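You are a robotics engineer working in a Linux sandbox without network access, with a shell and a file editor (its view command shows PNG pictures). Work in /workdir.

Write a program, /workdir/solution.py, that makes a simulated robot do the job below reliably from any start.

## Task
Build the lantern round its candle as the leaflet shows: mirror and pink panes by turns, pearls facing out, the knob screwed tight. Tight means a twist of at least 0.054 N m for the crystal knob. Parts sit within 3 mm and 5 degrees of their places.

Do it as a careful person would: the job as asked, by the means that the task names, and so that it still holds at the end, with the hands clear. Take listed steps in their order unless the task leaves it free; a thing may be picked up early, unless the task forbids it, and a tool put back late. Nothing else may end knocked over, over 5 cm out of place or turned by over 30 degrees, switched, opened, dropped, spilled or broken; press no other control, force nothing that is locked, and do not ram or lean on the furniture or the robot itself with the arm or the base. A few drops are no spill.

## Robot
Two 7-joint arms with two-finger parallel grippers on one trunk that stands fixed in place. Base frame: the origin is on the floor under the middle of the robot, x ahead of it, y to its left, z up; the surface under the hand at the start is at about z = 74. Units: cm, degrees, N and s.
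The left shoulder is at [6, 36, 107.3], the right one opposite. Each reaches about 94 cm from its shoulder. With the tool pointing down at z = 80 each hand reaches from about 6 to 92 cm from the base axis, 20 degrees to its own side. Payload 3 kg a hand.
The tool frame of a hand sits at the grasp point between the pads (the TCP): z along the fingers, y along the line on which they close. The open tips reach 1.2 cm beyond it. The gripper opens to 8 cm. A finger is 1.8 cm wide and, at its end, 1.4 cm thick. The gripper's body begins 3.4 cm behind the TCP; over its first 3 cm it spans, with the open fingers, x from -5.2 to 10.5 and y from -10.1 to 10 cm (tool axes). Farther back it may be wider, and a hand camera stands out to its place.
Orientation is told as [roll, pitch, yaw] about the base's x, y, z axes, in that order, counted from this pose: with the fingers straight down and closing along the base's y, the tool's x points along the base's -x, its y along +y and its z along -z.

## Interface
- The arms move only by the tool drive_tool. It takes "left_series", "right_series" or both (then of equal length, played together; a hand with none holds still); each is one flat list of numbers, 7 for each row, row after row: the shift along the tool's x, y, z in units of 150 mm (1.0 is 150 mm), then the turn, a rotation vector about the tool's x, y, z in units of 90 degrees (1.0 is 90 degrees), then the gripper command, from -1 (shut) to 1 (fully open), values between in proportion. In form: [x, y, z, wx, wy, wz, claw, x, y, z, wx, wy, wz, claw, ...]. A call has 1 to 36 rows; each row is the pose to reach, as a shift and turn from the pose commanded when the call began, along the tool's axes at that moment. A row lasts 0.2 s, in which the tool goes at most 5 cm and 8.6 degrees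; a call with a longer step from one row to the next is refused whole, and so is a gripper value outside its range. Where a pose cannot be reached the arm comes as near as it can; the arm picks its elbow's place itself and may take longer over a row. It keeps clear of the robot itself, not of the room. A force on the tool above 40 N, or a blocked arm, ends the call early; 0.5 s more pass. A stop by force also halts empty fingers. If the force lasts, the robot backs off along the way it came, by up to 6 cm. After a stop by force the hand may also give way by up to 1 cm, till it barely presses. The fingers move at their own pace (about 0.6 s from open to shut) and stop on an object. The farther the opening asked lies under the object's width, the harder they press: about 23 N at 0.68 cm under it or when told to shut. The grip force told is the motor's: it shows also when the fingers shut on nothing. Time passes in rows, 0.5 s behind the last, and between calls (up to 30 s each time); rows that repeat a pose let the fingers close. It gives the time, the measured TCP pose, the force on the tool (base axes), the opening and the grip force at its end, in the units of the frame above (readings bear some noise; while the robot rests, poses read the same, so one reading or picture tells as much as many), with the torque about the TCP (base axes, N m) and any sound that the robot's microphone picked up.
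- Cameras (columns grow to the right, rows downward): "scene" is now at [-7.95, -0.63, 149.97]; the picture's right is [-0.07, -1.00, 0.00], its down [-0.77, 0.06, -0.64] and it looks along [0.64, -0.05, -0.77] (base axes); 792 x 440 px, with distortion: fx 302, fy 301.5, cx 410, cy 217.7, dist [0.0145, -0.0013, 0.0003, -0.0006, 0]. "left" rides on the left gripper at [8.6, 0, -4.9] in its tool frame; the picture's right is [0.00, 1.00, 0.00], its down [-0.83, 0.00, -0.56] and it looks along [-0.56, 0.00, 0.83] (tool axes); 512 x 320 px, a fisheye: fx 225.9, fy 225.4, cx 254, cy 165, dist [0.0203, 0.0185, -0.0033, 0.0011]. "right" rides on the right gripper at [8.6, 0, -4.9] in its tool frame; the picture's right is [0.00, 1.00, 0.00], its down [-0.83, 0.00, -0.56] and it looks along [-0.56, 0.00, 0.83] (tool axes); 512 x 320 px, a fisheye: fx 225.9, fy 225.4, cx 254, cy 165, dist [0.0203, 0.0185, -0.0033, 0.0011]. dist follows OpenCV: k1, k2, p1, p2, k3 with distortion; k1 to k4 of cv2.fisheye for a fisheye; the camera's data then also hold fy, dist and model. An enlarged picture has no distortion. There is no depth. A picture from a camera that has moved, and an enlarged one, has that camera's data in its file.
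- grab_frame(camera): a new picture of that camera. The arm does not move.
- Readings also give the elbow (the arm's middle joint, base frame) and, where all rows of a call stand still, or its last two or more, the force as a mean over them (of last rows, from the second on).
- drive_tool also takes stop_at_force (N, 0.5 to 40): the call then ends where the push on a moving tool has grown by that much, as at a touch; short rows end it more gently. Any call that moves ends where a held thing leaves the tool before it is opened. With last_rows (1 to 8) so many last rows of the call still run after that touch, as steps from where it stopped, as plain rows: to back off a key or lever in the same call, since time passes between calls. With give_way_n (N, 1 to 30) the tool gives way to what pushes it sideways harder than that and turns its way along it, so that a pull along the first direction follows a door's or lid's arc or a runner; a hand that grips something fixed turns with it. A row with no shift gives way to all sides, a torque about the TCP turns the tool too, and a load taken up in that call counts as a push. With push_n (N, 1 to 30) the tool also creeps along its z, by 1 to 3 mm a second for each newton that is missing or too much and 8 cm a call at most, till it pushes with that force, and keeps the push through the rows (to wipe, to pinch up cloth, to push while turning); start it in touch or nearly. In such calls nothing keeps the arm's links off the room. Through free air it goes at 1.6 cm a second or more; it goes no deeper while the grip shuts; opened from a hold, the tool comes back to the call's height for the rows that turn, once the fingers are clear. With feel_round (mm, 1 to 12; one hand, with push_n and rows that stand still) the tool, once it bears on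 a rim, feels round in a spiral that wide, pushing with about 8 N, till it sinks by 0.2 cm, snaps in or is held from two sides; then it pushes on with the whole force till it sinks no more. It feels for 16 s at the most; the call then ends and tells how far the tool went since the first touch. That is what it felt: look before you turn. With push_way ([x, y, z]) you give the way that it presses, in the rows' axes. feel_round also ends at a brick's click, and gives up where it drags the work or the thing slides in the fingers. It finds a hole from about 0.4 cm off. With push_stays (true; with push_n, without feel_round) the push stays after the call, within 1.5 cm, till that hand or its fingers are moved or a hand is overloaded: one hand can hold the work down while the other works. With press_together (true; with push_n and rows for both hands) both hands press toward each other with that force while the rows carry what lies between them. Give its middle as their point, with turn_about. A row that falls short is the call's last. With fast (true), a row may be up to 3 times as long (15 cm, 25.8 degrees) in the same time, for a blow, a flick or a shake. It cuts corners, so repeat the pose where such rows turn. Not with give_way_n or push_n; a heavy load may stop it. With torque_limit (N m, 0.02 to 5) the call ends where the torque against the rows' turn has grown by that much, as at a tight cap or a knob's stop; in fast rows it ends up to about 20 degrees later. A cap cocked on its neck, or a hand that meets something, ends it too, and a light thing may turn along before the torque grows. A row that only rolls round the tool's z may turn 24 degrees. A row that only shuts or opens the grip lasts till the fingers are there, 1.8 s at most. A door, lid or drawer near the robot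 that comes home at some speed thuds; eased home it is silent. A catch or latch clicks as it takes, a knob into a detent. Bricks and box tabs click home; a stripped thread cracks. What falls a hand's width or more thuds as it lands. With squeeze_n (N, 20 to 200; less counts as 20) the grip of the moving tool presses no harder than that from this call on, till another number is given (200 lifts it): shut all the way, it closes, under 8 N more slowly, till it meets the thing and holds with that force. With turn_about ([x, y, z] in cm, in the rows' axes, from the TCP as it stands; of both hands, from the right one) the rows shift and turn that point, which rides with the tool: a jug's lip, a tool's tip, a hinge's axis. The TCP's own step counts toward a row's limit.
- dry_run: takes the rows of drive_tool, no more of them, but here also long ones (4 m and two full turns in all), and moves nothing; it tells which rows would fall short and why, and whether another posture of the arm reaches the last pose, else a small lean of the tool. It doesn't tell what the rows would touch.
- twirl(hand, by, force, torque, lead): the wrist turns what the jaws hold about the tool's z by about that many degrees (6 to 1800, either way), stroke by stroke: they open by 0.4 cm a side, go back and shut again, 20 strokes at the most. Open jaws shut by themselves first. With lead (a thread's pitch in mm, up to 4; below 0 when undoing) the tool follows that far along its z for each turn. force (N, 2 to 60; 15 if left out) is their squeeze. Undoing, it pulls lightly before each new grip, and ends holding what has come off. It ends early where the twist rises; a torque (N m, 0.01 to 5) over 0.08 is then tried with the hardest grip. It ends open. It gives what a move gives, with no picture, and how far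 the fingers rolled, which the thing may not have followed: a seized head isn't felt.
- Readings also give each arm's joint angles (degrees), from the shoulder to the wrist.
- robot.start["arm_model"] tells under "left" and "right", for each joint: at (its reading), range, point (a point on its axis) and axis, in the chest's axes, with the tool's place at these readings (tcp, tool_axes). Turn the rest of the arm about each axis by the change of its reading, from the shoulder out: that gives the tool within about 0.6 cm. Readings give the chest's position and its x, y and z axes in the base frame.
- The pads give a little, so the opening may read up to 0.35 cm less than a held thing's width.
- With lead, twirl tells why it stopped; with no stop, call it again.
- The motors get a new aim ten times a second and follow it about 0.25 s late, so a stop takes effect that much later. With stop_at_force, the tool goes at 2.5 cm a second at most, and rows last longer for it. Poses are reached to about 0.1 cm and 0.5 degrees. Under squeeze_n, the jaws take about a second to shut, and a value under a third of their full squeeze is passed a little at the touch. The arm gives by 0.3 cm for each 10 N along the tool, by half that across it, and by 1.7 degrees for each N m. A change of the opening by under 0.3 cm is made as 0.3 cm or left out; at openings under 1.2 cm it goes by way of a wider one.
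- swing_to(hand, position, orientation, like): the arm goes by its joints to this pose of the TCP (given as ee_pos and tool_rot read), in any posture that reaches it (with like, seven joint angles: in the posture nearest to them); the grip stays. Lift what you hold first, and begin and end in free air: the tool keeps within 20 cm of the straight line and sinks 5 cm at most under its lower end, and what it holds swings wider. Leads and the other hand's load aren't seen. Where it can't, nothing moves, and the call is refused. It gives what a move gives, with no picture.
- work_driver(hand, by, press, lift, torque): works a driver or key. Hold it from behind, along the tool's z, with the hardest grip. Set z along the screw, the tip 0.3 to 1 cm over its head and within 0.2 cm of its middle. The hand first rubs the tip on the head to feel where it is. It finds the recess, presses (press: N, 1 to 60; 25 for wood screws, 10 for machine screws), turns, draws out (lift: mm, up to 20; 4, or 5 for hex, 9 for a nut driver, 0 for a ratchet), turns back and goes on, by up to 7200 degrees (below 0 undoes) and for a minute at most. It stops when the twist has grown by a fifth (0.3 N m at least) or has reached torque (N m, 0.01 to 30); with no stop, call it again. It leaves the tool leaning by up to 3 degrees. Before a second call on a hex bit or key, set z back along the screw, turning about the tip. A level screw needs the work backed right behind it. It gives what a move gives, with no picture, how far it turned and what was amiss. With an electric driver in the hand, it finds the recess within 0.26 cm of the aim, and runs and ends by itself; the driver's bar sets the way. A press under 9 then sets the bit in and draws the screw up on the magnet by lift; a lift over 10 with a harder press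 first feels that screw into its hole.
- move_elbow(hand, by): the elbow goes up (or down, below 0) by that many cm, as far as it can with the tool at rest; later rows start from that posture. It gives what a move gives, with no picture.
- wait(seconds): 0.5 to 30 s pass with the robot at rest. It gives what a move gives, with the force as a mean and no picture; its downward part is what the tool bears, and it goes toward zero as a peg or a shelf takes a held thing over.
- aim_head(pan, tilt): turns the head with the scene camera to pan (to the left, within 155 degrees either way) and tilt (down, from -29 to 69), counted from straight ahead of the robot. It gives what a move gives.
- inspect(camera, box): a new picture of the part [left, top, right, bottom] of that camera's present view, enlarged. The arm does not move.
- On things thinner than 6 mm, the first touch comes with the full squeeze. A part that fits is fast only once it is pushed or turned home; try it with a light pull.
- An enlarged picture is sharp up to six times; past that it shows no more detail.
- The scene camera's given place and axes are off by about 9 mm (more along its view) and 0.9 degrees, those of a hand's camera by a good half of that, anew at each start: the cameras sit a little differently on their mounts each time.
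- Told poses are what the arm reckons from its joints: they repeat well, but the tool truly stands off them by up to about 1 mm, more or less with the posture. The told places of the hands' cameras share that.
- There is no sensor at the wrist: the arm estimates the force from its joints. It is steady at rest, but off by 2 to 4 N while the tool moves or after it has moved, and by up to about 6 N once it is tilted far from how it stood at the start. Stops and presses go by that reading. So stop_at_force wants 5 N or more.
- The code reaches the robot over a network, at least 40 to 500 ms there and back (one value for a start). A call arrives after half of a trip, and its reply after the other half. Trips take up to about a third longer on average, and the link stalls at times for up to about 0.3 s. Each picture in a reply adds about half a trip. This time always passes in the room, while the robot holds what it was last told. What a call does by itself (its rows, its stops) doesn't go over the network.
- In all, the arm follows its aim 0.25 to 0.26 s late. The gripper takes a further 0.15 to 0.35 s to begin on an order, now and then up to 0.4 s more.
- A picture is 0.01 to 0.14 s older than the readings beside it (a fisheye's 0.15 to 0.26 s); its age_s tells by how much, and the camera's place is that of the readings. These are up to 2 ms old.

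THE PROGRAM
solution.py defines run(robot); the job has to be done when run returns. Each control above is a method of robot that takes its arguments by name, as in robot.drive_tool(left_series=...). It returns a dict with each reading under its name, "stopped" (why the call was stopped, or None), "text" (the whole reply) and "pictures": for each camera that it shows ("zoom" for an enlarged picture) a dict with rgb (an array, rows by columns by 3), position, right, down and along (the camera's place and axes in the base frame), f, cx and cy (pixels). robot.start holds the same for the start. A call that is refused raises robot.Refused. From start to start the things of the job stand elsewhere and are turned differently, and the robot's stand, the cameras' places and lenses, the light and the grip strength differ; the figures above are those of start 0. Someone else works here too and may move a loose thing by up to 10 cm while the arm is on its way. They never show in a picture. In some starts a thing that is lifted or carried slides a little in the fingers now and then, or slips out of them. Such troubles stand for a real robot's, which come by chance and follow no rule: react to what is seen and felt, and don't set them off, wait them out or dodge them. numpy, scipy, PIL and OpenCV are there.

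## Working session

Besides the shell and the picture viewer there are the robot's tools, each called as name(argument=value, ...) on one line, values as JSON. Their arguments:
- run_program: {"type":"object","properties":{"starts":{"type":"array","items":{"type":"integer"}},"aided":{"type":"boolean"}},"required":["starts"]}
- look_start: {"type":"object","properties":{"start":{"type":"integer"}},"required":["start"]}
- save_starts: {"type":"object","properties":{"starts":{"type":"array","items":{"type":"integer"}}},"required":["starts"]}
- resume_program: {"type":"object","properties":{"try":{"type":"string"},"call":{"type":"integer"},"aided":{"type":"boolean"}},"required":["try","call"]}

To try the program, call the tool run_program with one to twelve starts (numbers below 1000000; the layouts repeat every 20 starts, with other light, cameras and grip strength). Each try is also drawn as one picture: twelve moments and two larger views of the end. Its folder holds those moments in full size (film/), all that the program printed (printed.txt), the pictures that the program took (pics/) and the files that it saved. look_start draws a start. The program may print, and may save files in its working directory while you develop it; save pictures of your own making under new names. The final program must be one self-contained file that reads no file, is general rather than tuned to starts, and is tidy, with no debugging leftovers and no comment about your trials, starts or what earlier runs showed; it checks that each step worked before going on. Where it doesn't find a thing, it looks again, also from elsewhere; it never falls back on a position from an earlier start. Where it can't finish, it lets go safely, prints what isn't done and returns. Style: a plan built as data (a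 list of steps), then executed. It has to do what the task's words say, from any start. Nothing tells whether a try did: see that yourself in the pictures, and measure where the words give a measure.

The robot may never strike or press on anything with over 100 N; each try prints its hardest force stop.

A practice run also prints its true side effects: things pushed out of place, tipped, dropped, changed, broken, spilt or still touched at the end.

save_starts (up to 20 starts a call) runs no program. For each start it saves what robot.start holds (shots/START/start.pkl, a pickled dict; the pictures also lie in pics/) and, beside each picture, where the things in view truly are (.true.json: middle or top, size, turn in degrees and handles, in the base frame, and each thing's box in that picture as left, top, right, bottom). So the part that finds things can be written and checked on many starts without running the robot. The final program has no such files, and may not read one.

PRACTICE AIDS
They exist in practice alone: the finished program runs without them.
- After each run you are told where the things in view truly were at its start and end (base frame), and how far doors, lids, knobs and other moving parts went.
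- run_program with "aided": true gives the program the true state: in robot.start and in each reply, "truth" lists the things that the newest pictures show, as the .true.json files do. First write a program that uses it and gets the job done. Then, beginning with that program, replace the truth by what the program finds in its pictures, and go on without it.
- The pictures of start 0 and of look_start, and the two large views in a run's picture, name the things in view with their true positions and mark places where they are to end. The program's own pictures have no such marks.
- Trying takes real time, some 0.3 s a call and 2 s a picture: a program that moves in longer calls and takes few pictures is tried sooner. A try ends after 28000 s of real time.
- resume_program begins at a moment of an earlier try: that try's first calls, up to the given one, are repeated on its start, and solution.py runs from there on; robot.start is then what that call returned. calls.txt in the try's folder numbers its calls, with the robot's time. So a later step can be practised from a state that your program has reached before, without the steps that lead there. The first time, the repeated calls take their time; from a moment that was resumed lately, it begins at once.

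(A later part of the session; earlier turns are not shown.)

```bash
cd /workdir && cat src/3_vision.py
```

```text
# ------------------------------------------------------------------ vision

BINS = 12               # edge directions that the search tells apart
RIM_WHITENESS = 1.15    # a mirror's rim is at least this bright, compared with the stand
PEARL_EVIDENCE = 0.2    # the least search score of pearls that are there
WORK_X, WORK_Y = (24, 84), (-62, 56)        # the part of the table that the hands can work on


def camera_pose(picture):
    axes = np.array([picture["right"], picture["down"], picture["along"]]).T
    pose = shift(*picture["position"])
    pose[:3, :3] = Rotation.from_matrix(axes).as_matrix()
    return pose


class Camera:
    """A camera's lens, and how it truly sits compared with what is told."""

    def __init__(self, name, picture):
        self.name, self.lens, self.error = name, picture, np.eye(4)
        self.doubt = 1.5        # of the places that it sees, till its error has been measured

    def box(self, told, points):
        """The part of the plain picture that shows these points."""
        lens, k = self.lens, self.lens["dist"]
        x, y, z = carry(np.linalg.inv(told @ self.error), points).T
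        off = np.hypot(x, y) + 1e-9
        if lens["model"] == "fisheye":
            angle = np.arctan2(off, z)
            scale = angle * np.polyval([k[3], k[2], k[1], k[0], 1], angle ** 2) / off
        else:
            scale = np.polyval([k[1], k[0], 1], (off / z) ** 2) / z
        pixels = np.c_[lens["cx"] + lens["f"] * x * scale, lens["cy"] + lens["fy"] * y * scale]
        size = np.array(lens["rgb"].shape[1::-1])
        low = np.clip(pixels.min(0), 0, size - 24)
        return [int(edge) for edge in (*low, *np.clip(pixels.max(0), low + 24, size))]


class View:
    """An enlarged picture, with the solids that stood in the way when it was taken."""

    def __init__(self, picture, camera, screens=()):
        self.camera, self.told, self.screens = camera, camera_pose(picture), list(screens)
        self.focal, self.centre = picture["f"], np.array([picture["cx"], picture["cy"]])
        self.rgb = picture["rgb"]
        self.size = np.array(self.rgb.shape[1::-1])
        self.image = cv2.GaussianBlur(16 * np.sqrt(self.rgb.astype(np.float32) + 8), (0, 0), 0.8)
        dx, dy = (cv2.Sobel(self.image, cv2.CV_32F, *order) / 8 for order in ((1, 0), (0, 1)))
        best = (dx * dx + dy * dy).argmax(2)[..., None]
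        dx, dy = (np.take_along_axis(slope, best, 2)[..., 0] for slope in (dx, dy))
        self.steepness, self.angle = np.hypot(dx, dy), np.arctan2(dy, dx)
        self.grain = 2.5 * np.median(self.steepness) + 0.3      # slopes below this may be mere noise
        self.maps = {}

    @property
    def pose(self):
        return self.told @ self.camera.error

    def pixels(self, points):
        """Where points given in the camera's own frame show."""
        return self.centre + self.focal * points[..., :2] / np.maximum(points[..., 2:], 0.1)

    def scale(self, place):
        """Pixels to a centimetre at a place."""
        return self.focal / np.linalg.norm(place - place_of(self.pose))

    def colours(self, points):
        at = self.pixels(carry(np.linalg.inv(self.pose), points)).astype(np.float32)
        return cv2.remap(self.rgb, at[None, :, 0], at[None, :, 1], cv2.INTER_LINEAR)[0]

    def outline(self, shape, pose, screens=()):
        """A part's visible samples, their places in the camera's frame and their picture normals."""
        eye, seen = place_of(self.pose), between(self.pose, pose)
        rows = shape.edges(carry(np.linalg.inv(pose), eye))
        rows = rows[~hidden(carry(pose, rows[:, :3]), eye, [*self.screens, *screens])]
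        points = carry(seen, rows[:, :3])
        along = unit(self.pixels(carry(seen, rows[:, :3] + 0.01 * rows[:, 3:6])) - self.pixels(points))
        return rows, points, np.c_[-along[:, 1], along[:, 0]]

    def edge_maps(self, spread):
        """For each direction, the evidence of an edge within so many pixels, less the clutter there."""
        if not self.maps:
            strength = np.clip((self.steepness - self.grain) / (self.steepness + 2 * self.grain), 0, 1)
            self.maps[0] = [strength * np.cos(self.angle - b * np.pi / BINS) ** 16 for b in range(BINS)]
        if spread not in self.maps:
            disc = cv2.getStructuringElement(cv2.MORPH_ELLIPSE, (2 * spread + 1,) * 2)
            maps = np.array([cv2.dilate(layer, disc) for layer in self.maps[0]])
            maps[:, [0, -1]] = maps[:, :, [0, -1]] = 0
            self.maps[spread] = maps - 0.6 * maps.mean(0)
        return self.maps[spread]

    def nearest_edges(self, pixels, normals, contrast, reach):
        """How far along its normal each sample finds an edge, and that edge's strength."""
        steps = np.arange(-reach - 1, reach + 1.01, 0.5)
        profile = 0
        for aside in (-1.5, 0, 1.5):
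            start = pixels + aside * np.c_[-normals[:, 1], normals[:, 0]]
            at = (start[:, None] + steps[:, None] * normals[:, None]).astype(np.float32)
            profile += cv2.remap(self.image, at[..., 0], at[..., 1], cv2.INTER_LINEAR,
                                 borderMode=cv2.BORDER_REPLICATE) / 3
        slope, steps = profile[:, 2:] - profile[:, :-2], steps[2:-2]
        size = np.sqrt((slope ** 2).mean(2)) * (contrast[:, None] * slope.mean(2) >= 0)
        before, here, after = size[:, :-2], size[:, 1:-1], size[:, 2:]
        merit = (here >= before) * (here > after) * np.sqrt(here) * np.exp(-(steps / reach) ** 2)
        pick = np.arange(len(pixels)), merit.argmax(1)
        fine = 0.25 * (before - after)[pick] / np.minimum((before - 2 * here + after)[pick], -1e-6)
        return steps[pick[1]] + fine, here[pick] * (merit[pick] > 0)


def search(views, shape, poses, offsets, cell, screens=(), samples=160):
    """Try each pose moved by each offset; returns (score, pose) of each pose's best offset, best first."""
    found = []
    for pose in poses:
        scores = np.zeros(len(offsets))
        for view in views:
            _, points, normals = view.outline(shape, pose, screens)
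            if len(points) < 12:
                continue
            some = np.unique(np.linspace(0, len(points) - 1, samples).astype(int))
            maps = view.edge_maps(max(1, round(0.6 * cell * view.scale(place_of(pose)))))
            bins = np.round(np.arctan2(*normals[some].T[::-1]) / np.pi * BINS).astype(np.int32) % BINS
            moves = (offsets @ view.pose[:3, :3]).astype(np.float32)
            x, y, z = (moves[:, None, k] + points[some, k].astype(np.float32) for k in range(3))
            zoom = np.float32(view.focal) / np.maximum(z, 0.1)
            column, row = (np.clip(side * zoom + np.float32(middle + 0.5), 0, size - 1).astype(np.int32)
                           for side, middle, size in zip((x, y), view.centre, view.size))
            scores += maps.take((bins * view.size[1] + row) * view.size[0] + column).mean(1) / len(views)
        found.append((scores.max(), shift(*offsets[scores.argmax()]) @ pose))
    return sorted(found, key=lambda item: -item[0])


def edge_terms(view, part, screens, reach):
    """Rows of miss, weight, tolerance and hit limit (pixels), then slopes by the part's and the camera's pose."""
    rows, points, normals = view.outline(part.shape, part.pose, screens)
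    pixels = view.pixels(points)
    inside = ((pixels > 4) & (pixels < view.size - 5)).all(1)
    rows, points, normals, pixels = rows[inside], points[inside], normals[inside], pixels[inside]
    if not len(rows):
        return np.zeros((0, 16))
    scale = view.scale(part.place)
    reach = max(2, round(max(reach, 1.5 * part.shape.blur) * scale))
    offset, strength = view.nearest_edges(pixels, normals, rows[:, 6], reach)
    pull = np.c_[normals, -(normals * points[:, :2]).sum(1) / points[:, 2]] * view.focal / points[:, 2:]
    push = pull @ between(view.pose, part.axes)[:3, :3]
    arms = carry(between(part.axes, part.pose), rows[:, :3])
    limits = np.tile([reach / 4, max(1.0, part.shape.blur * scale)], (len(rows), 1))
    return np.c_[-offset, np.minimum(strength / 6, 1) * (strength > 0.6 * view.grain), limits,
                 push, np.radians(np.cross(arms, push)), -pull, np.radians(np.cross(pull, points))]


def fit(views, parts, screens=(), reach=0.2, camera=None, camera_doubt=(0,) * 6):
    """Pull the parts' poses (and one camera's error) onto the pictures' edges, each within its doubt."""
    parts = [replace(part) for part in parts]
    doubt = np.concatenate([*(part.doubt for part in parts), camera_doubt]).astype(float)
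    free, total = doubt > 0, np.zeros(len(doubt))
    stiffness = (3 / doubt[free]) ** 2
    for width in np.r_[np.geomspace(reach, 0.06, 5), 0.05, 0.05] if free.any() else [0.06]:
        others = [part.cargo() + parts[:index] + parts[index + 1:] for index, part in enumerate(parts)]
        blocks = []
        for (index, part), view in product(enumerate(parts), views):
            terms = edge_terms(view, part, [*screens, *solids_of(others[index])], width)
            slopes = np.zeros((len(terms), len(doubt)))
            slopes[:, 6 * index:6 * index + 6] = terms[:, 4:10]
            slopes[:, -6:] = terms[:, 10:] * (view.camera is camera)
            blocks.append(np.c_[np.full(len(terms), index), terms[:, :4], slopes[:, free]])
        rows = np.vstack(blocks)
        (owner, misses, weights, tolerance, limit), slopes = rows[:, :5].T, rows[:, 5:]
        step = np.zeros(len(doubt))
        for _ in range(6):
            left = misses + slopes @ step[free]
            trust = weights / (tolerance ** 2 + left ** 2)
            step[free] = -np.linalg.solve(slopes.T @ (slopes * trust[:, None]) + np.diag(stiffness),
                                          slopes.T @ (trust * misses) + stiffness * total[free])
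        total += step
        for index, part in enumerate(parts):
            part.pose = part.nudged(step[6 * index:6 * index + 6]).pose
            hits = ((np.abs(left) < limit) & (weights > 0))[owner == index]
            part.share, part.count = hits.sum() / max(12, len(hits)), len(hits)
        if camera:
            camera.error = camera.error @ nudge(step[-6:])
    return parts


def home_in(views, part, screens=()):
    """Search the part's doubt from coarse to fine, then fit it."""
    shape, doubt = part.shape, np.add(part.doubt, max(view.camera.doubt for view in views))
    size = max(shape.radius, shape.high, -shape.low)
    cell = max(0.1, doubt[:3].max() / 8, np.radians(doubt[3:].max()) * size / 4)
    offsets, turned = np.zeros(3), np.zeros(3)
    reach, covers = doubt[:3], [*screens, *solids_of(part.cargo())]
    while True:
        for _ in range(2):
            steps = np.degrees(cell / size) * np.vstack([np.zeros(3), *(k * np.eye(3) for k in (1, -1, 2, -2))])
            turns = [step for step in turned + steps if (np.abs(step) <= doubt[3:] + 1e-6).all()]
            tried = offsets + grid(reach, cell)
            tried = tried[(np.abs(tried) <= doubt[:3] + cell / 2).all(1)]
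            poses = [part.nudged((0, 0, 0, *step)).pose for step in turns]
            best = search(views, shape, poses, tried @ part.axes[:3, :3].T, cell, covers)[0][1]
            offsets, turned = np.split(six_of(between(part.axes, best @ between(part.pose, part.axes))), 2)
            reach = np.full(3, 3 * cell)
        if cell <= 0.1:
            return fit(views, [replace(part, pose=best, doubt=doubt)], screens, 0.15)[0]
        cell = max(0.1, cell / 2)
        reach = np.full(3, 4 * cell)


def fit_pair(views, anchor, part):
    """Fit two parts to one hand's pictures of each and the other hand's picture of both.

    The arms' reckonings differ a little, so the other hand's camera is first moved till it sees
    the anchor where the first one does.
    """
    anchor, seen = (home_in(some, anchor, part.solids()) for some in (views[:-1], views[-1:]))
    camera = views[-1].camera = copy(views[-1].camera)
    camera.error = between(views[-1].told, anchor.pose @ between(seen.pose, views[-1].pose))
    part = home_in(views[1:], part, anchor.solids())
    return fit(views, [anchor, part], reach=0.1, camera=camera, camera_doubt=np.repeat((0.05, 0.1), 3))


def identify(views, kind, place, screens=()):
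    """The pose of a part that rests near a place on the table, in whichever way fits the pictures best."""
    shape = SHAPES[kind]
    poses = [shift(*place) @ rest for rest in shape.rests]
    found = search(views, shape, poses, grid((2, 2, 0), 0.25), 0.25, screens)
    parts = [home_in(views, Part(kind, pose).loosened(0.6), screens) for _, pose in found[:3]]
    return max(parts, key=lambda part: search(views, shape, [part.pose], np.zeros((1, 3)), 0.1, screens)[0][0])


def read_slot(views, stand, slot):
    """The pane in a slot of the stand, with its pose in the stand's frame; None if the slot is empty."""
    def pearliness(pose):
        view = min(views, key=lambda view: between(stand.pose @ pose, view.pose)[1, 3])
        return search([view], SHAPES["pearls"], [stand.pose @ pose], grid((0.1, 0.1, 0), 0.1), 0.1)[0][0]

    pose = max((shift(*slot, STAND_FLOOR + PANE_HEIGHT / 2) @ turn(z=yaw) for yaw in (0, 180)), key=pearliness)
    rim = carry(stand.pose @ pose, np.linspace(-2, 2, 15)[:, None] * X + PANE_HEIGHT / 2 * Z)
    wood = carry(stand.pose, np.linspace(-8, 8, 17)[:, None] * Y + STAND_TOP * Z)
    whiteness = np.median([view.colours(rim).min(1) / np.median(view.colours(wood).mean(1)) for view in views])
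    if whiteness > RIM_WHITENESS:
        return Part("mirror pane", pose)
    return Part("pink pane", pose) if pearliness(pose) > PEARL_EVIDENCE else None


def measure_camera(views, frames, level, level_doubt):
    """From the poses at which one camera's pictures show the frame: the camera's error, the frame's
    pose, and how far the pictures disagree on it (in multiples of what the arm's reckoning explains)."""
    seen = [between(view.pose, frame.pose) for view, frame in zip(views, frames)]
    start = shift(*frames[0].place[:2], level) @ turn(z=heading(frames[0].pose[:, 0]))

    def standing(guess):
        return start @ shift(*guess[6:9]) @ turn(z=guess[9])

    def misses(guess):
        poses = [view.told @ nudge(guess[:6]) @ pose for view, pose in zip(views, seen)]
        offsets = [six_of(between(standing(guess), pose)) / (0.05, 0.05, 0.05, 0.2, 0.2, 0.1) for pose in poses]
        return np.r_[np.ravel(offsets), guess[:6], guess[8] / level_doubt]

    best = least_squares(misses, np.zeros(10), loss="soft_l1")
    return nudge(best.x[:6]), standing(best.x), np.abs(best.fun[:-7]).max()


def scan(view, kind, middle, reach, screens=()):
    """The likeliest poses (with scores) of a part that rests on the table within reach of a place."""
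    shape, level = SHAPES[kind], middle[2]
    low, high = np.clip([middle[:2] - reach, middle[:2] + reach], *np.transpose([WORK_X, WORK_Y]))
    counts = np.ceil((high - low + 0.1) / (view.pose[2, 3] - level) * 4)
    tile, cell = (high - low) / counts, np.clip(shape.radius / 6, 0.25, 0.5)
    found = []
    for index in product(*map(np.arange, counts)):
        poses = [shift(*low + tile * np.add(index, 0.5), level) @ rest for rest in shape.rests]
        found += search([view], shape, poses, grid((*tile / 2, 0), cell), cell, screens, 120)[:2]
    return found


def likeliest(found, count=3):
    """The best poses among some (score, pose) pairs that lie well apart."""
    kept = []
    for _, pose in sorted(found, key=lambda item: -item[0]):
        if all(apart(pose, other)[0] > 2 for other in kept):
            kept.append(pose)
    return kept[:count]
```

```bash
cd /workdir && cat src/4_robot.py
```

```text
# ------------------------------------------------------------------ the robot

FINGERS_DOWN = np.diag([-1.0, 1.0, -1.0, 1.0])
WRIST_MIDDLE, WRIST_RANGE = -45.0, 164.0        # of the last joint
HAND_LENGTH, WRIST_OFFSET = 21.0, 8.8           # from the TCP back to the last joint, and on to the wrist
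ARM_REACH = 72.0        # from the shoulder to the wrist
FULL_OPENING = 8.0
TOUCH = 7.0             # the force at which a feeling move stops
HAND_HULL = np.vstack([list(product((-5.2, 3), range(-10, 11, 5), (-3.4, -10))),
                       list(product((5.5, 8, 10.5), (-3, 0, 3), (-3.4, -8))), drum(8, -16, -23, -30)])


class Trouble(Exception):
    """A step did not work; the text tells what is amiss."""


def tool_at(place, yaw, pitch=0.0):
    """Fingers down; with a pitch above 0 they lean toward the hand's camera."""
    return shift(*place) @ turn(z=yaw) @ turn(y=pitch) @ FINGERS_DOWN


def yaw_and_lean(tool):
    """A tool's turn as a yaw, followed by a lean about a level axis."""
    rotation = tool @ FINGERS_DOWN
    yaw = np.degrees(np.arctan2(rotation[1, 0] - rotation[0, 1], rotation[0, 0] + rotation[1, 1]))
    return yaw, six_of(turn(z=-yaw) @ rotation)[3:]


class Link:
    """The robot with its newest readings."""

    def __init__(self, robot):
        self.robot, self.readings = robot, robot.start

    def call(self, name, **arguments):
        try:
            reply = getattr(self.robot, name)(**arguments)
        except self.robot.Refused as refusal:
            raise Trouble(f"{name} was refused: {refusal}") from refusal
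        if "left_ee_pos" in reply:
            self.readings = reply
        return reply


class Hand:
    def __init__(self, link, side):
        self.link, self.side = link, side
        self.sign = 1 if side == "left" else -1
        self.camera = Camera(side, link.readings["pictures"][side])
        self.mount = between(self.tool, camera_pose(self.camera.lens))
        self.shoulder = np.add(link.readings["chest position"], link.readings["arm_model"][side]["point"][0])
        self.aim, self.gap = self.tool, FULL_OPENING
        self.load = None            # the part in the fingers, with its pose in the tool frame
        self.source = None          # the tool's pose when it took that part

    def reading(self, name):
        return self.link.readings[f"{self.side}_{name}"]

    @property
    def tool(self):
        pose = shift(*self.reading("ee_pos"))
        pose[:3, :3] = Rotation.from_euler("xyz", self.reading("tool_rot"), degrees=True).as_matrix()
        return pose @ FINGERS_DOWN

    @property
    def opening(self):
        return self.reading("opening")

    def solids(self):
        return carry_solids(self.tool, gripper_solids(self.opening))

    def easy_yaw(self, place):
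        """The yaw at which the wrist stands in the middle of its range."""
        return heading(np.asarray(place) - self.shoulder) + self.sign * WRIST_MIDDLE

    def strain(self, tool):
        """How far a pose turns the wrist from the middle of its range."""
        return abs(wrap(yaw_and_lean(tool)[0] - self.easy_yaw(place_of(tool))))

    def stretch(self, tool):
        """How far a pose lies beyond the arm's reach; below 0 within it."""
        x, y, z = carry(np.linalg.inv(tool), self.shoulder)
        return np.hypot(np.hypot(x, y) - WRIST_OFFSET, z + HAND_LENGTH) - ARM_REACH

    def path(self, goal, pace):
        """Poses from the present aim to a goal, the wrist turning the way that its range allows."""
        (yaw0, lean0), (yaw1, lean1) = yaw_and_lean(self.aim), yaw_and_lean(goal)
        start, end = place_of(self.aim), place_of(goal)
        easy = self.easy_yaw(start)
        now = easy + self.sign * (self.reading("joint angles")[6] - WRIST_MIDDLE)
        yaw0 = now + wrap(yaw0 - now)
        if abs(wrap(yaw1 - yaw0)) < 10 and np.linalg.norm((end - start)[:2]) < 5:
            yaw1 = yaw0 + wrap(yaw1 - yaw0)
        else:
            yaw1 = self.easy_yaw(end) + wrap(yaw1 - self.easy_yaw(end))
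        angle = abs(yaw1 - yaw0) + np.linalg.norm(lean1 - lean0)
        count = int(np.ceil(max(np.linalg.norm(end - start) / pace, angle / min(8, 4 * pace), 1)))
        return [shift(*start + share * (end - start)) @ turn(z=yaw0 + share * (yaw1 - yaw0))
                @ turn(*lean0 + share * (lean1 - lean0)) @ FINGERS_DOWN
                for share in np.arange(1, count + 1) / count]

    def series(self, poses):
        claw = 2 * self.gap / FULL_OPENING - 1
        rows = [(*six_of(between(self.aim, pose)) / (15, 15, 15, 90, 90, 90), claw) for pose in poses]
        return {f"{self.side}_series": [float(number) for row in rows for number in row]}

    def drive(self, poses, **options):
        """Play poses as rows; returns the reply of the last call made."""
        while poses:
            count = next((k for k, pose in enumerate(poses)
                          if k == 36 or np.linalg.norm(six_of(between(self.aim, pose))[3:]) > 165), len(poses))
            reply = self.link.call("drive_tool", **self.series(poses[:count]), **options)
            self.aim, poses = poses[count - 1], poses[count:]
            miss = six_of(between(self.aim, self.tool))
            if reply["stopped"] or np.linalg.norm(miss[:3]) > 0.5 or np.linalg.norm(miss[3:]) > 1.5:
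                self.aim = self.tool
            if reply["stopped"]:
                break
        return reply

    def move(self, goal, pace=4.0, rest=0, leeway=1.0):
        """Go straight to a goal through free air."""
        poses = self.path(goal, pace)
        reply = self.drive(poses + poses[-1:] * rest)
        self.aim = self.aim @ nudge(0.3 * six_of(between(self.aim, self.tool)))
        miss = six_of(between(goal, self.tool))
        if reply["stopped"] or np.linalg.norm(miss[:3]) > leeway or np.linalg.norm(miss[3:]) > 3 * leeway:
            why = reply["stopped"] or "it is out of reach"
            raise Trouble(f"the {self.side} hand did not get to {place_of(goal).round()}: {why}")

    def feel(self, goal, enough, pace=0.5):
        """Go toward a goal till the tool is near enough or bears on something; returns how far short it is."""
        short = np.inf
        for _ in range(5):
            self.drive(self.path(goal, pace), stop_at_force=TOUCH)
            before, short = short, np.linalg.norm(place_of(goal) - place_of(self.tool))
            if short < enough or before - short < 0.1:
                break
        return short

    def travel(self, goal, height, rest=0, leeway=1.0):
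        """Rise to a safe height, cross over there and come down on the goal."""
        if self.aim[2, 3] < height - 0.5:
            self.move(lifted(self.aim, height), leeway=5)
        if goal[2, 3] < height - 0.5:
            self.move(lifted(goal, height), leeway=max(leeway, 2))
        self.move(goal, rest=rest, leeway=leeway)

    def fingers(self, gap):
        """Set the opening; 0 grips as hard as the hand can."""
        self.gap = min(gap, FULL_OPENING)
        self.drive([self.aim] * 3)

    def viewpoint(self, target, distance, yaw, pitch=0.0, angle=26.0):
        """The tool pose whose camera sees a target at an angle from the fingers' direction.

        Where that is out of reach, the pose leans about the target toward the shoulder.
        """
        sight = np.array([-np.sin(np.radians(angle)), 0, np.cos(np.radians(angle))])
        pose = tool_at(np.zeros(3), yaw, pitch) @ shift(*-place_of(self.mount) - distance * sight)
        axis = unit(np.cross(Z, self.shoulder - target))
        poses = [shift(*target) @ turn(*lean * axis) @ pose for lean in range(0, 25, 3)]
        return next((pose for pose in poses if self.stretch(pose) < -2), poses[-1])

    def look(self, points, screens):
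        """An enlarged picture of some points, taken once the arm has come to rest."""
        for _ in range(5):
            before = self.tool
            self.link.call("wait", seconds=0.5)
            if np.abs(six_of(between(before, self.tool)) / np.repeat((0.025, 0.15), 3)).max() < 1:
                break
        box = self.camera.box(self.tool @ self.mount, points)
        picture = self.link.call("inspect", camera=self.side, box=box)["pictures"]["zoom"]
        return View(picture, self.camera, screens)
```

```bash
cd /workdir && head -c 29000 src/5_job.py
```

```text
# ------------------------------------------------------------------ the job

CRUISE = 24.0           # height over the table at which the fingers cross it
SIGHT = 35.0            # from a hand's camera to what it looks for
AROUND = 13.0           # how far round a place one look searches
KNOB_SEAT = shift(z=BOSS_TOP + KNOB_FOOT)       # on the roof, screwed down
THREAD, THREAD_PITCH = 0.6, 0.1                 # how far the knob screws down, in all and in one turn
TIGHT = 0.054           # N m
# Wrist turns (from the middle of its range, toward straight ahead) and pitches for measuring a camera.
CAMERA_POSES = [(90, -20), (45, 0), (0, -20), (0, 18), (-80, 10)]
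# The share of its edges that has to show before a thing counts as found, and as still where it was.
ENOUGH = {"frame": 0.55, "stand": 0.62, "candle": 0.62, "roof": 0.58, "knob": 0.62, "mirror pane": 0.55,
          "pink pane": 0.5}
STILL_THERE = 0.52


@dataclass(frozen=True)
class Handling:
    """How one kind of part is taken and put in."""
    grips: list         # tool poses in the part's own frame
    period: int         # it looks the same after a turn by this much
    width: float        # between the pads
    gap: float          # the opening with which the fingers come down round it
    sway: tuple         # how far it may hang off its grip, along and about its own axes
    slide: float        # how far it can slide down and still be held
    hover: float        # height over its seat at which it is measured
    seated: float       # it is safe to let go when it stops no higher than this over its seat
    play: tuple         # how far it can be off its seat once it is in


PANE = Handling([tool_at((0, 0, 3.65), yaw, pitch) for yaw, pitch in product((0, 180), (0, 14, -14))],
                period=360, width=0.3, gap=2.5, sway=(0.3, 0.1, 0.3, 1, 5, 1), slide=2.8, hover=13.5, seated=2.2,
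                play=(0.1, 0.03, 0.8, 0, 0, 0))
HANDLING = {
    "candle": Handling([tool_at((0, 0, 6.05), 0)], period=15, width=4.45, gap=6.5, sway=(0.3, 0.15, 0.3, 1, 3, 0),
                       slide=2.2, hover=13.0, seated=0.25, play=(0.3, 0.3, 0.8, 2, 2, 0)),
    "mirror pane": PANE, "pink pane": PANE,
    "roof": Handling([tool_at((0, 0, 3.55), 0)], period=60, width=2.8, gap=5.0, sway=(0.4, 0.15, 0.3, 2, 6, 2),
                     slide=1.2, hover=9.0, seated=0.6, play=(0.3, 0.3, 0.8, 2, 2, 0)),
    "knob": Handling([tool_at((0, 0, 0.1), 0)], period=15, width=2.7, gap=4.6, sway=(0.3, 0.15, 0.3, 4, 4, 0),
                     slide=0.8, hover=2.2, seated=0.2, play=(0.3, 0.3, 0.8, 0, 0, 0)),
}
# A lying knob is gripped high to be moved, and aslant to be stood up; both in a level frame at its ball.
HIGH_GRIPS = [tool_at((0, 0, 0.75), yaw) for yaw in (0, 180)]
SLANT_GRIP = tool_at((0, 0, 0), 180, -22) @ shift(z=-0.45)
STOOD_LEAN = 6.0        # the knob is let go leaning this much, so that the palm stays off the table


class Job:
    def __init__(self, robot):
        self.link = Link(robot)
        self.hands = [Hand(self.link, side) for side in ("left", "right")]
        self.level = TABLE
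        self.things = {}        # kind -> the part on the table, as a hand's camera last saw it
        self.leads = {}         # kind -> the place to look first for a part that is not among them
        self.clearing = None    # the place that the candle has left free
        self.fitter = None      # the hand that has lowered a part which is not yet known to sit
        self.setbacks = 0       # how often the present step has failed

    # ---- keeping track

    @property
    def frame(self):
        return self.things["frame"]

    @property
    def cruise(self):
        return self.level + CRUISE

    @property
    def variation(self):
        """A turn of the usual viewpoints, so that each new try looks from elsewhere."""
        return (0, 14, -14)[self.setbacks % 3]

    def other(self, hand):
        return self.hands[hand is self.hands[0]]

    def loaded(self):
        return next((hand for hand in self.hands if hand.load), None)

    def hand_for(self, place):
        """The hand on that side of the lantern."""
        return self.hands[int(place[1] < (self.frame.place[1] if "frame" in self.things else 0))]

    def others(self, kind):
        return [part for part in self.things.values() if part.kind != kind]

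    def forget(self, kind):
        if kind in self.things:
            self.leads[kind] = self.things.pop(kind).place

    def effort(self, hand, tool, near):
        """What speaks against a tool pose: the arm stretched, the wrist far turned, the hand near some parts."""
        strain = hand.strain(tool)
        stretch = max(hand.stretch(tool), hand.stretch(lifted(tool, self.cruise)))
        allowed = WRIST_RANGE - 6 + min(10, -stretch / 2)       # a bent arm can help by swinging its elbow
        room = min(part.room(carry(tool, HAND_HULL)) for part in near)
        return (100 * max(0, stretch + 3) ** 2 + strain ** 2 / 100 + 30 * max(0, strain - allowed) ** 2
                + 6 * max(0, 8 - room) ** 2 + 5000 * (room < 0.2 or stretch > -0.3))

    # ---- looking

    def park(self, hand):
        if not hand.load:
            hand.gap = FULL_OPENING
        hand.travel(tool_at((42, hand.sign * 50, self.level + 34), 0), self.cruise, leeway=5)

    def make_room(self, hand, place, within=34):
        if span(place_of(self.other(hand).tool), place) < within:
            self.park(self.other(hand))

    def look(self, hand, points):
        return hand.look(points, [solid for each in self.hands for solid in each.solids()])

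    def look_from(self, hand, part, turned, pitch=0.0, distance=SIGHT, margin=2.0):
        """A picture of a part from above, with the wrist turned so far from the middle of its range."""
        target = part.hull().mean(0)
        self.make_room(hand, target)
        yaw = hand.easy_yaw(target) + hand.sign * turned
        hand.gap = FULL_OPENING
        hand.travel(hand.viewpoint(target, distance, yaw, pitch), self.cruise - 1, rest=1, leeway=5)
        return self.look(hand, part.hull(margin))

    def sightings(self, kinds):
        """For each kind, the places where the head's camera sees its like, the best first."""
        for hand in self.hands:
            self.park(hand)
        self.link.call("aim_head", pan=-3, tilt=50)
        picture = self.link.call("grab_frame", camera="scene")["pictures"]["scene"]
        camera, found = Camera("scene", picture), {kind: [] for kind in kinds}
        for y in np.linspace(*WORK_Y, 7)[1::2]:
            tile = list(product(WORK_X, (y - 32, y + 32), (self.level, self.level + 12)))
            reply = self.link.call("inspect", camera="scene", box=camera.box(camera_pose(picture), tile))
            view, middle = View(reply["pictures"]["zoom"], camera), np.array([np.mean(WORK_X), y, self.level])
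            for kind in kinds:
                found[kind] += scan(view, kind, middle, (30, 21), solids_of(self.others(kind)))
        return {kind: [place_of(pose) for pose in likeliest(found[kind])] for kind in kinds}

    def places_to_look(self, kind):
        """Where a thing was last seen, then where the head sees its like, then all over the table."""
        yield self.things[kind].place if kind in self.things else self.leads[kind]
        yield from self.sightings([kind])[kind]
        yield from product((38, 62), range(-44, 45, 22))

    def examine(self, hand, kind, place):
        """Look round a place; returns the thing if closer pictures bear it out."""
        screens, middle = solids_of(self.others(kind)), np.array([*place[:2], self.level])
        wide = self.look_from(hand, Part(kind, shift(*middle) @ SHAPES[kind].rests[0]), 70, margin=AROUND)
        for pose in likeliest(scan(wide, kind, middle, AROUND, screens), 2):
            guess = Part(kind, pose)
            if all(span(guess.place, part.place) > 0.7 * part.shape.radius for part in self.others(kind)):
                turns = [70] if hand.camera.doubt else [70, -20]
                views = [self.look_from(hand, guess, turned + self.variation) for turned in turns]
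                part = identify(views, kind, (*guess.place[:2], self.level), screens)
                if part.share >= ENOUGH[kind]:
                    return part
        return None

    def find(self, kind, hand=None):
        for place in self.places_to_look(kind):
            free = self.other(self.loaded()) if self.loaded() else self.hand_for(place)
            part = self.examine(hand or free, kind, place)
            if part:
                self.things[kind] = part
                return part
        raise Trouble(f"the {kind} is nowhere to be seen")

    def number_sides(self, yaw, riders=()):
        """Turn the frame's own axes by whole sides, till x points as near to a heading as can be."""
        sides = round(wrap(yaw - heading(self.frame.pose[:, 0])) / 60)
        self.things["frame"] = replace(self.frame, pose=self.frame.pose @ turn(z=60 * sides), riders=riders)

    def watch(self, hand, seat):
        """Put a hand beside the lantern, where its camera sees the face of a part on that seat."""
        face = (self.frame.pose @ seat)[:3, 1] * (span(place_of(seat), 0) > 1)
        yaw = max(-hand.sign * np.arange(45, 106, 15),
                  key=lambda yaw: abs(face @ toward(yaw)) - 0.005 * abs(abs(yaw) - 75))
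        pose = hand.viewpoint(self.frame.place + 12 * Z, 41, yaw + self.variation, -26, 34)
        if apart(pose, hand.tool)[0] > 1.5:
            hand.gap = FULL_OPENING
            hand.travel(pose, self.cruise, rest=1, leeway=5)

    def measure(self, hand, base, part):
        """Fit a part and what it goes on to pictures from both hands."""
        under = base.hull(1) if base.kind == "frame" else carry(base.pose, drum(6, 0, 5))
        lower = np.minimum(part.hull(0.5), (np.inf, np.inf, hand.tool[2, 3] - 1))
        views = [self.look(hand, under), self.look(hand, lower), self.look(self.other(hand), np.r_[under, part.hull(1)])]
        if hand.load:
            part = replace(part, pose=hand.tool @ hand.load.pose)
        elif part.kind == "roof":       # once it is on, it hides most of the frame
            return base, home_in(views[:-1], part)
        return fit_pair(views, base.loosened(0.8, (0.1, 0 if base.kind == "frame" else 2, 5)), part)

    # ---- taking and putting

    def choose(self, parts, grips, goals):
        """The easiest hand, part and grip for taking one of some parts to one of some poses.

        The part comes back turned, by its symmetry, to suit the grip.
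        """
        about = [replace(part, riders=()) for thing in self.things.values() for part in (thing, *thing.cargo())]

        def cost(hand, part, grip):
            near = [other for other in about if apart(other.pose, part.pose)[0] > 1]
            ends = self.effort(hand, part.pose @ grip, near) + min(self.effort(hand, goal @ grip, near) for goal in goals)
            lean, crossed = 180 - tilt_of(part.pose @ grip), hand is not self.hand_for(part.place)
            return ends + 15 * lean + 400 * crossed - 5 * span(part.place, self.other(hand).shoulder)

        turned = [replace(part, pose=part.pose @ turn(z=yaw)) for part in parts
                  for yaw in range(0, 360, HANDLING[part.kind].period if tilt_of(part.pose) < 45 else 360)]
        return min(product(self.hands, turned, grips), key=lambda option: cost(*option))

    def take(self, parts, goals, grips=None, guide=None):
        """Grip one of some like parts and lift it; returns the hand.

        The guide is the thing on the table by which the last correction is made: the part or its stand.
        """
        way = HANDLING[parts[0].kind]
        hand, part, grip = self.choose(parts, grips or way.grips, goals)
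        guide = guide or part
        tool = between(guide.pose, part.pose @ grip)
        self.make_room(hand, part.place)
        hand.travel(lifted(part.pose @ grip, self.cruise), self.cruise, leeway=2)
        hand.gap = way.gap
        self.forget(guide.kind)
        for _ in range(3):
            hand.move(shift(z=4.5) @ guide.pose @ tool, rest=1)
            slack = (0, guide.shape.slack[1] / 4, guide.shape.slack[2])
            seen = home_in([self.look(hand, guide.hull(2))], guide.loosened(1.5, slack),
                           solids_of(self.others(guide.kind)))
            if seen.share < STILL_THERE:
                raise Trouble(f"the {guide.kind} is no longer where it was")
            moved, guide = apart(guide.pose @ tool, seen.pose @ tool)[0], seen
            if moved < 0.4:
                break
        hand.move(shift(z=3.5) @ guide.pose @ tool, pace=1)
        if hand.feel(guide.pose @ tool, 0.3) > 0.5:
            raise Trouble(f"the fingers met something over the {part.kind}")
        hand.fingers(0)
        hand.source = hand.tool
        hand.load = Part(part.kind, between(hand.source, guide.pose @ tool @ np.linalg.inv(grip)))
        self.check_grip(hand)
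        firm = hand.opening
        hand.move(shift(z=3) @ hand.aim, pace=1.5)
        self.check_grip(hand)
        if guide.riders and hand.opening < firm - 0.015:    # the pads sink in further where little is between them
            hand.feel(hand.source, 0.3)
            self.release(hand)
            raise Trouble(f"the {part.kind} slid in the fingers and is back in its slot")
        if guide.riders:
            left = [rider for rider in guide.riders if span(place_of(rider.pose), place_of(tool)) > 3]
            self.things[guide.kind] = replace(guide, riders=tuple(left))
        return hand

    @staticmethod
    def check_grip(hand):
        width = HANDLING[hand.load.kind].width
        if not max(0.1, width - 0.35) < hand.opening < width + 0.3:
            kind, hand.load = hand.load.kind, None
            raise Trouble(f"the {kind} is not held as it should be")

    @staticmethod
    def release(hand):
        """Open a little and draw the fingers off."""
        hand.fingers(hand.opening + 1.3)
        hand.load = None
        hand.move(hand.aim @ shift(z=-3.5), pace=1.5)

    def put_down(self, hand, tool):
        """Set the load down on the table with the tool at about this pose."""
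        clear = min(span(place_of(pose), self.frame.place) for pose in (hand.tool, tool)) > 21
        low = clear and hand.load.kind == "knob"
        hand.travel(shift(z=3) @ tool, tool[2, 3] + 5 if low else self.cruise)
        hand.feel(shift(z=-0.3) @ tool, 0.5, pace=0.3)
        self.release(hand)

    def base_for(self, kind):
        return next(part for part in self.frame.cargo() if part.kind == "roof") if kind == "knob" else self.frame

    def measure_load(self, hand, base):
        way, load = HANDLING[hand.load.kind], hand.load
        hand.load = replace(load, pose=load.pose @ shift(z=-way.slide / 2))
        doubt = np.add(way.sway, (0, 0, way.slide / 2, 0, 0, 0))
        try:
            base, held = self.measure(hand, base, replace(hand.load.carried(hand.tool), doubt=doubt))
        finally:
            hand.load = load
        if base.kind == "frame":
            self.things["frame"] = base
        if base.share < STILL_THERE:
            raise Trouble(f"the {base.kind} is no longer where it was")
        if held.share < ENOUGH[held.kind]:
            raise Trouble(f"the {held.kind} does not hang in the fingers as it should")
        return base, held

    def insert(self, hand, seats):
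        """Measure the load over one of its seats, lower it there and let go."""
        kind, way, gripped = hand.load.kind, HANDLING[hand.load.kind], np.linalg.inv(hand.load.pose)
        base = self.base_for(kind)
        deepest = min((self.frame.pose @ seat @ gripped for seat in seats), key=hand.strain)
        seat = between(base.pose, deepest @ hand.load.pose)
        self.make_room(hand, base.place, within=21)
        hand.travel(shift(z=way.hover) @ deepest, self.cruise, rest=1)
        self.check_grip(hand)
        self.watch(self.other(hand), seats[0])
        for _ in range(4):
            self.check_grip(hand)
            base, held = self.measure_load(hand, base)
            goal = base.pose @ seat @ between(held.pose, hand.tool)
            over = lifted(goal, hand.tool[2, 3])
            off, lean = apart(over, hand.tool)
            hand.move(over, pace=1, rest=1)
            if off < 0.35 and lean < 2:
                break
        else:
            raise Trouble(f"the {kind} does not keep still over its place")
        self.fitter = hand
        beyond = max(0, goal[2, 3] - deepest[2, 3]) + 0.4
        high = hand.feel(shift(z=-beyond) @ goal, beyond + 0.2, pace=0.3 if kind == "knob" else 0.5) - beyond
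        self.check_grip(hand)
        if high > way.seated:
            raise Trouble(f"the {kind} stuck {high:.1f} cm over its place")
        self.release(hand)

    def sits(self, kind, seat):
        """Whether the cameras show a part on its seat."""
        hand, pose = self.fitter, self.frame.pose @ seat
        hand.move(lifted(hand.aim, max(pose[2, 3] + SHAPES[kind].high + 7, self.cruise - 2)), rest=1)
        self.watch(self.other(hand), seat)
        base = self.base_for(kind)
        seen, part = self.measure(hand, base, Part(kind, pose, HANDLING[kind].play))
        off, lean = apart(between(seen.pose, part.pose), between(base.pose, pose))
        return part.share >= ENOUGH[kind] and off < 0.3 and lean < 5

    def build_in(self, kind, seats, fetch):
        """Fetch a part, put it on one of its seats (in the frame's own frame) and see that it sits."""
        last = self.frame
        if last.share < STILL_THERE:
            self.find("frame")
            self.number_sides(heading(last.pose[:, 0]), last.riders)
        if self.loaded() or not (self.fitter and self.sits(kind, seats[0])):
            self.fitter = None
            self.insert(self.loaded() or fetch([self.frame.pose @ seat for seat in seats]), seats)
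            if not self.sits(kind, seats[0]):
                raise Trouble(f"the {kind} does not show in its place")
        self.things["frame"] = replace(self.frame, riders=(*self.frame.riders, Part(kind, seats[0])))
        self.fitter = None

    # ---- the steps

    def survey(self):
        for kind, places in self.sightings(("frame", "stand", "candle", "roof")).items():
            self.leads[kind] = places[0]

    def calibrate(self, side):
        hand = next(hand for hand in self.hands if hand.side == side)
        frame, views, frames = self.find("frame", hand), [], []
        for turned, pitch in CAMERA_POSES:
            view = self.look_from(hand, frame, turned + self.variation, pitch, distance=29, margin=3)
            seen = home_in([view], frame.loosened(0.5, (0.5, 2, 3)))
            if seen.share >= ENOUGH["frame"]:
                views, frames = views + [view], frames + [seen]
        if len(views) < 4:
            raise Trouble("too few pictures show the frame")
        level_doubt = 0.3 if self.other(hand).camera.doubt else 0.02
        error, pose, discord = measure_camera(views, frames, self.level, level_doubt)
        if discord > 4:
            raise Trouble("the pictures of the frame disagree")
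        hand.camera.error, hand.camera.doubt, self.level = error, 0, pose[2, 3]
        self.things["frame"] = replace(frame, pose=pose)
        self.number_sides(heading(frame.place - self.hand_for(self.leads["stand"]).shoulder) - 30)

    def fit_candle(self):
        def fetch(goals):
            candle = self.find("candle")
            if self.clearing is None:
                self.clearing = self.leads["knob"] = candle.place
            return self.take([candle], goals)
        self.build_in("candle", [shift(z=FLOOR) @ turn(z=yaw) for yaw in range(0, 360, 60)], fetch)

    def read_stand(self):
        """Find the stand and tell for each slot what pane is in it, and which way its pearls face."""
        stand = self.find("stand")
        self.forget("stand")
        hand = self.hand_for(stand.place)
        along = wrap(heading(stand.pose[:, 0]) - hand.easy_yaw(stand.place), 180) * hand.sign
        turns = np.clip(along + np.array([75, 0, -75]) + self.variation, -145, 145)
        views = [self.look_from(hand, stand, turned, -8, distance=34) for turned in turns]
        stand = home_in(views, stand.loosened(0.4))
        if stand.share < STILL_THERE:
            raise Trouble("the stand is no longer where it was")
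        panes = [read_slot(views, stand, slot) for slot in STAND_SLOTS]
        self.things["stand"] = replace(stand, riders=tuple(pane for pane in panes if pane))

    def fit_pane(self, kind, side):
        def panes():
            return [pane for pane in self.things["stand"].cargo() if pane.kind == kind] if "stand" in self.things else []

        def fetch(goals):
            if not panes():
                self.read_stand()
            if not panes():
                raise Trouble(f"no {kind} is left in the stand")
            return self.take(panes(), goals, guide=self.things["stand"])

        seat = turn(z=30 + 60 * side) @ shift(GROOVE, 0, FLOOR + PANE_HEIGHT / 2) @ turn(z=90)
        self.build_in(kind, [seat], fetch)

    def fit_roof(self):
        seats = [shift(z=ROOF_LEVEL) @ turn(z=yaw) for yaw in range(0, 360, 60)]
        self.build_in("roof", seats, lambda goals: self.take([self.find("roof")], goals))

    def upright_knob(self):
        """Find the knob; a lying one is laid ready on the clearing and stood up there."""
        hand, lying = self.hand_for(self.clearing), turn(y=KNOB_LEAN)
        standing = turn(y=STOOD_LEAN - KNOB_LEAN) @ SLANT_GRIP

        def stood(yaw):
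            return shift(*self.clearing + (KNOB_FOOT + 0.05) * Z) @ turn(z=yaw) @ standing

        ball, near = self.clearing + 1.3 * Z, self.others("knob")
        best = min(range(0, 360, 10), key=lambda yaw: self.effort(hand, stood(yaw), near)
                   + self.effort(hand, shift(*ball) @ turn(z=yaw) @ SLANT_GRIP, near))
        ready = shift(*ball) @ turn(z=best) @ lying
        for _ in range(5):
            knob = self.find("knob")
            if tilt_of(knob.pose) < 45:
                return knob
            off, turned = apart(knob.pose, ready)
            if off < 2 and turned < 30:
                hand = self.take([knob], [knob.pose], [between(lying, SLANT_GRIP)])
                self.put_down(hand, stood(heading(knob.pose[:, 2])))
            else:
                hand = self.take([knob], [ready], [between(lying, grip) for grip in HIGH_GRIPS])
                self.put_down(hand, ready @ np.linalg.inv(hand.load.pose))
            self.leads["knob"] = self.clearing
        raise Trouble("the knob does not stay upright")

    def fit_knob(self):
        seats = [shift(z=ROOF_LEVEL + THREAD) @ KNOB_SEAT @ turn(z=yaw) for yaw in range(0, 360, 30)]
        self.build_in("knob", seats, lambda goals: self.take([self.upright_knob()], goals))

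    def knob_height(self, hand):
        """Measure from above the knob on its stud; returns the roof and how far the knob is from its seat."""
        roof = self.base_for("knob")
        place = carry(roof.pose, place_of(KNOB_SEAT))
        hand.travel(tool_at(place + 4.5 * Z, hand.easy_yaw(place)), self.cruise - 1.5, rest=1)
        self.watch(self.other(hand), KNOB_SEAT)
        halfway = Part("knob", roof.pose @ KNOB_SEAT @ shift(z=THREAD / 2), (0.2, 0.2, 0.7, 0, 0, 0))
        roof, knob = self.measure(hand, roof, halfway)
        if roof.share < STILL_THERE or knob.share < ENOUGH["knob"]:
            raise Trouble("the knob does not show on its stud")
        return roof, between(roof.pose @ KNOB_SEAT, knob.pose)[2, 3]

    def tighten(self):
        hand = min(self.hands, key=lambda hand: span(place_of(hand.tool), self.frame.place))
        hand.gap, stopped = HANDLING["knob"].gap, False
        for _ in range(8):
            roof, height = self.knob_height(hand)
            tool = placed(hand.aim, carry(roof.pose @ KNOB_SEAT, (0, 0, height + 0.1)))
            if hand.feel(tool, 0.3) > 0.5:
                raise Trouble("the fingers met something over the knob")
            if stopped and height < 0.2 and self.resists(hand):
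                return
            reply = self.link.call("twirl", hand=hand.side, by=1200, force=15, torque=1.3 * TIGHT,
                                   lead=10 * THREAD_PITCH)
            hand.aim, stopped = hand.tool, bool(reply["stopped"])
            hand.fingers(HANDLING["knob"].gap)
        raise Trouble("the knob does not come tight")

    @staticmethod
    def resists(hand):
        """Try the knob with a slow turn; whether it stands more than the twist that counts as tight."""
        hand.fingers(0)
        held = hand.opening > HANDLING["knob"].width - 0.5
        reply = hand.drive([hand.aim @ turn(z=angle) for angle in np.arange(0.5, 12, 0.5)], torque_limit=1.6 * TIGHT)
        hand.fingers(HANDLING["knob"].gap)
        return held and "torque" in (reply["stopped"] or "")

    def clear(self):
        for hand in self.hands:
            self.park(hand)

    # ---- when a step fails

    def recover(self):
        """Get both hands up into free air; one without a sound grip opens first."""
        for hand in self.hands:
            hand.aim = hand.tool
            try:
                if hand.load:
                    self.check_grip(hand)
            except Trouble as trouble:
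                print(f"  {trouble}")
            try:
                if not hand.load and hand.gap == 0:
                    hand.fingers(hand.opening + 1.4)
                if hand.aim[2, 3] < self.cruise - 3:
                    hand.move(lifted(hand.aim, self.cruise), pace=2, leeway=5)
            except Trouble as trouble:
                print(f"  {trouble}")

    def give_up(self):
        """Put back what is held and take the hands away."""
        try:
            if self.loaded():
                self.put_down(self.loaded(), self.loaded().source)
            self.clear()
        except Trouble as trouble:
            print(f"  {trouble}")


@dataclass(frozen=True)
class Step:
    text: str
    action: object
    arguments: tuple = ()
    tries: int = 5


PLAN = [
    Step("look the table over", Job.survey),
    Step("measure how the right camera sits", Job.calibrate, ("right",), 3),
    Step("measure how the left camera sits", Job.calibrate, ("left",), 3),
    Step("stand the candle in the ring", Job.fit_candle),
    # Side 0 is the farthest from the arm by the stand. The far sides come first, while there is a choice of panes.
    *(Step(f"slide a mirror pane into side {side}", Job.fit_pane, ("mirror pane", side)) for side in (1, 5, 3)),
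    *(Step(f"slide a pink pane into side {side}", Job.fit_pane, ("pink pane", side)) for side in (0, 2, 4)),
    Step("put the roof on", Job.fit_roof),
    Step("set the knob on the stud", Job.fit_knob),
    Step("screw the knob tight", Job.tighten, (), 3),
    Step("take the hands away", Job.clear),
]


def perform(job, step):
    """Try a step till it has worked; returns whether it has."""
    for job.setbacks in range(step.tries):
        try:
            step.action(job, *step.arguments)
            return True
        except Trouble as trouble:
            print(f"  {step.text}: {trouble}")
            job.recover()
    return False


def run(robot):
    job = Job(robot)
    for index, step in enumerate(PLAN):
        if not perform(job, step):
            job.give_up()
            print("Not done: " + "; ".join(step.text for step in PLAN[index:]))
            return
        print(f"Done: {step.text}")
```

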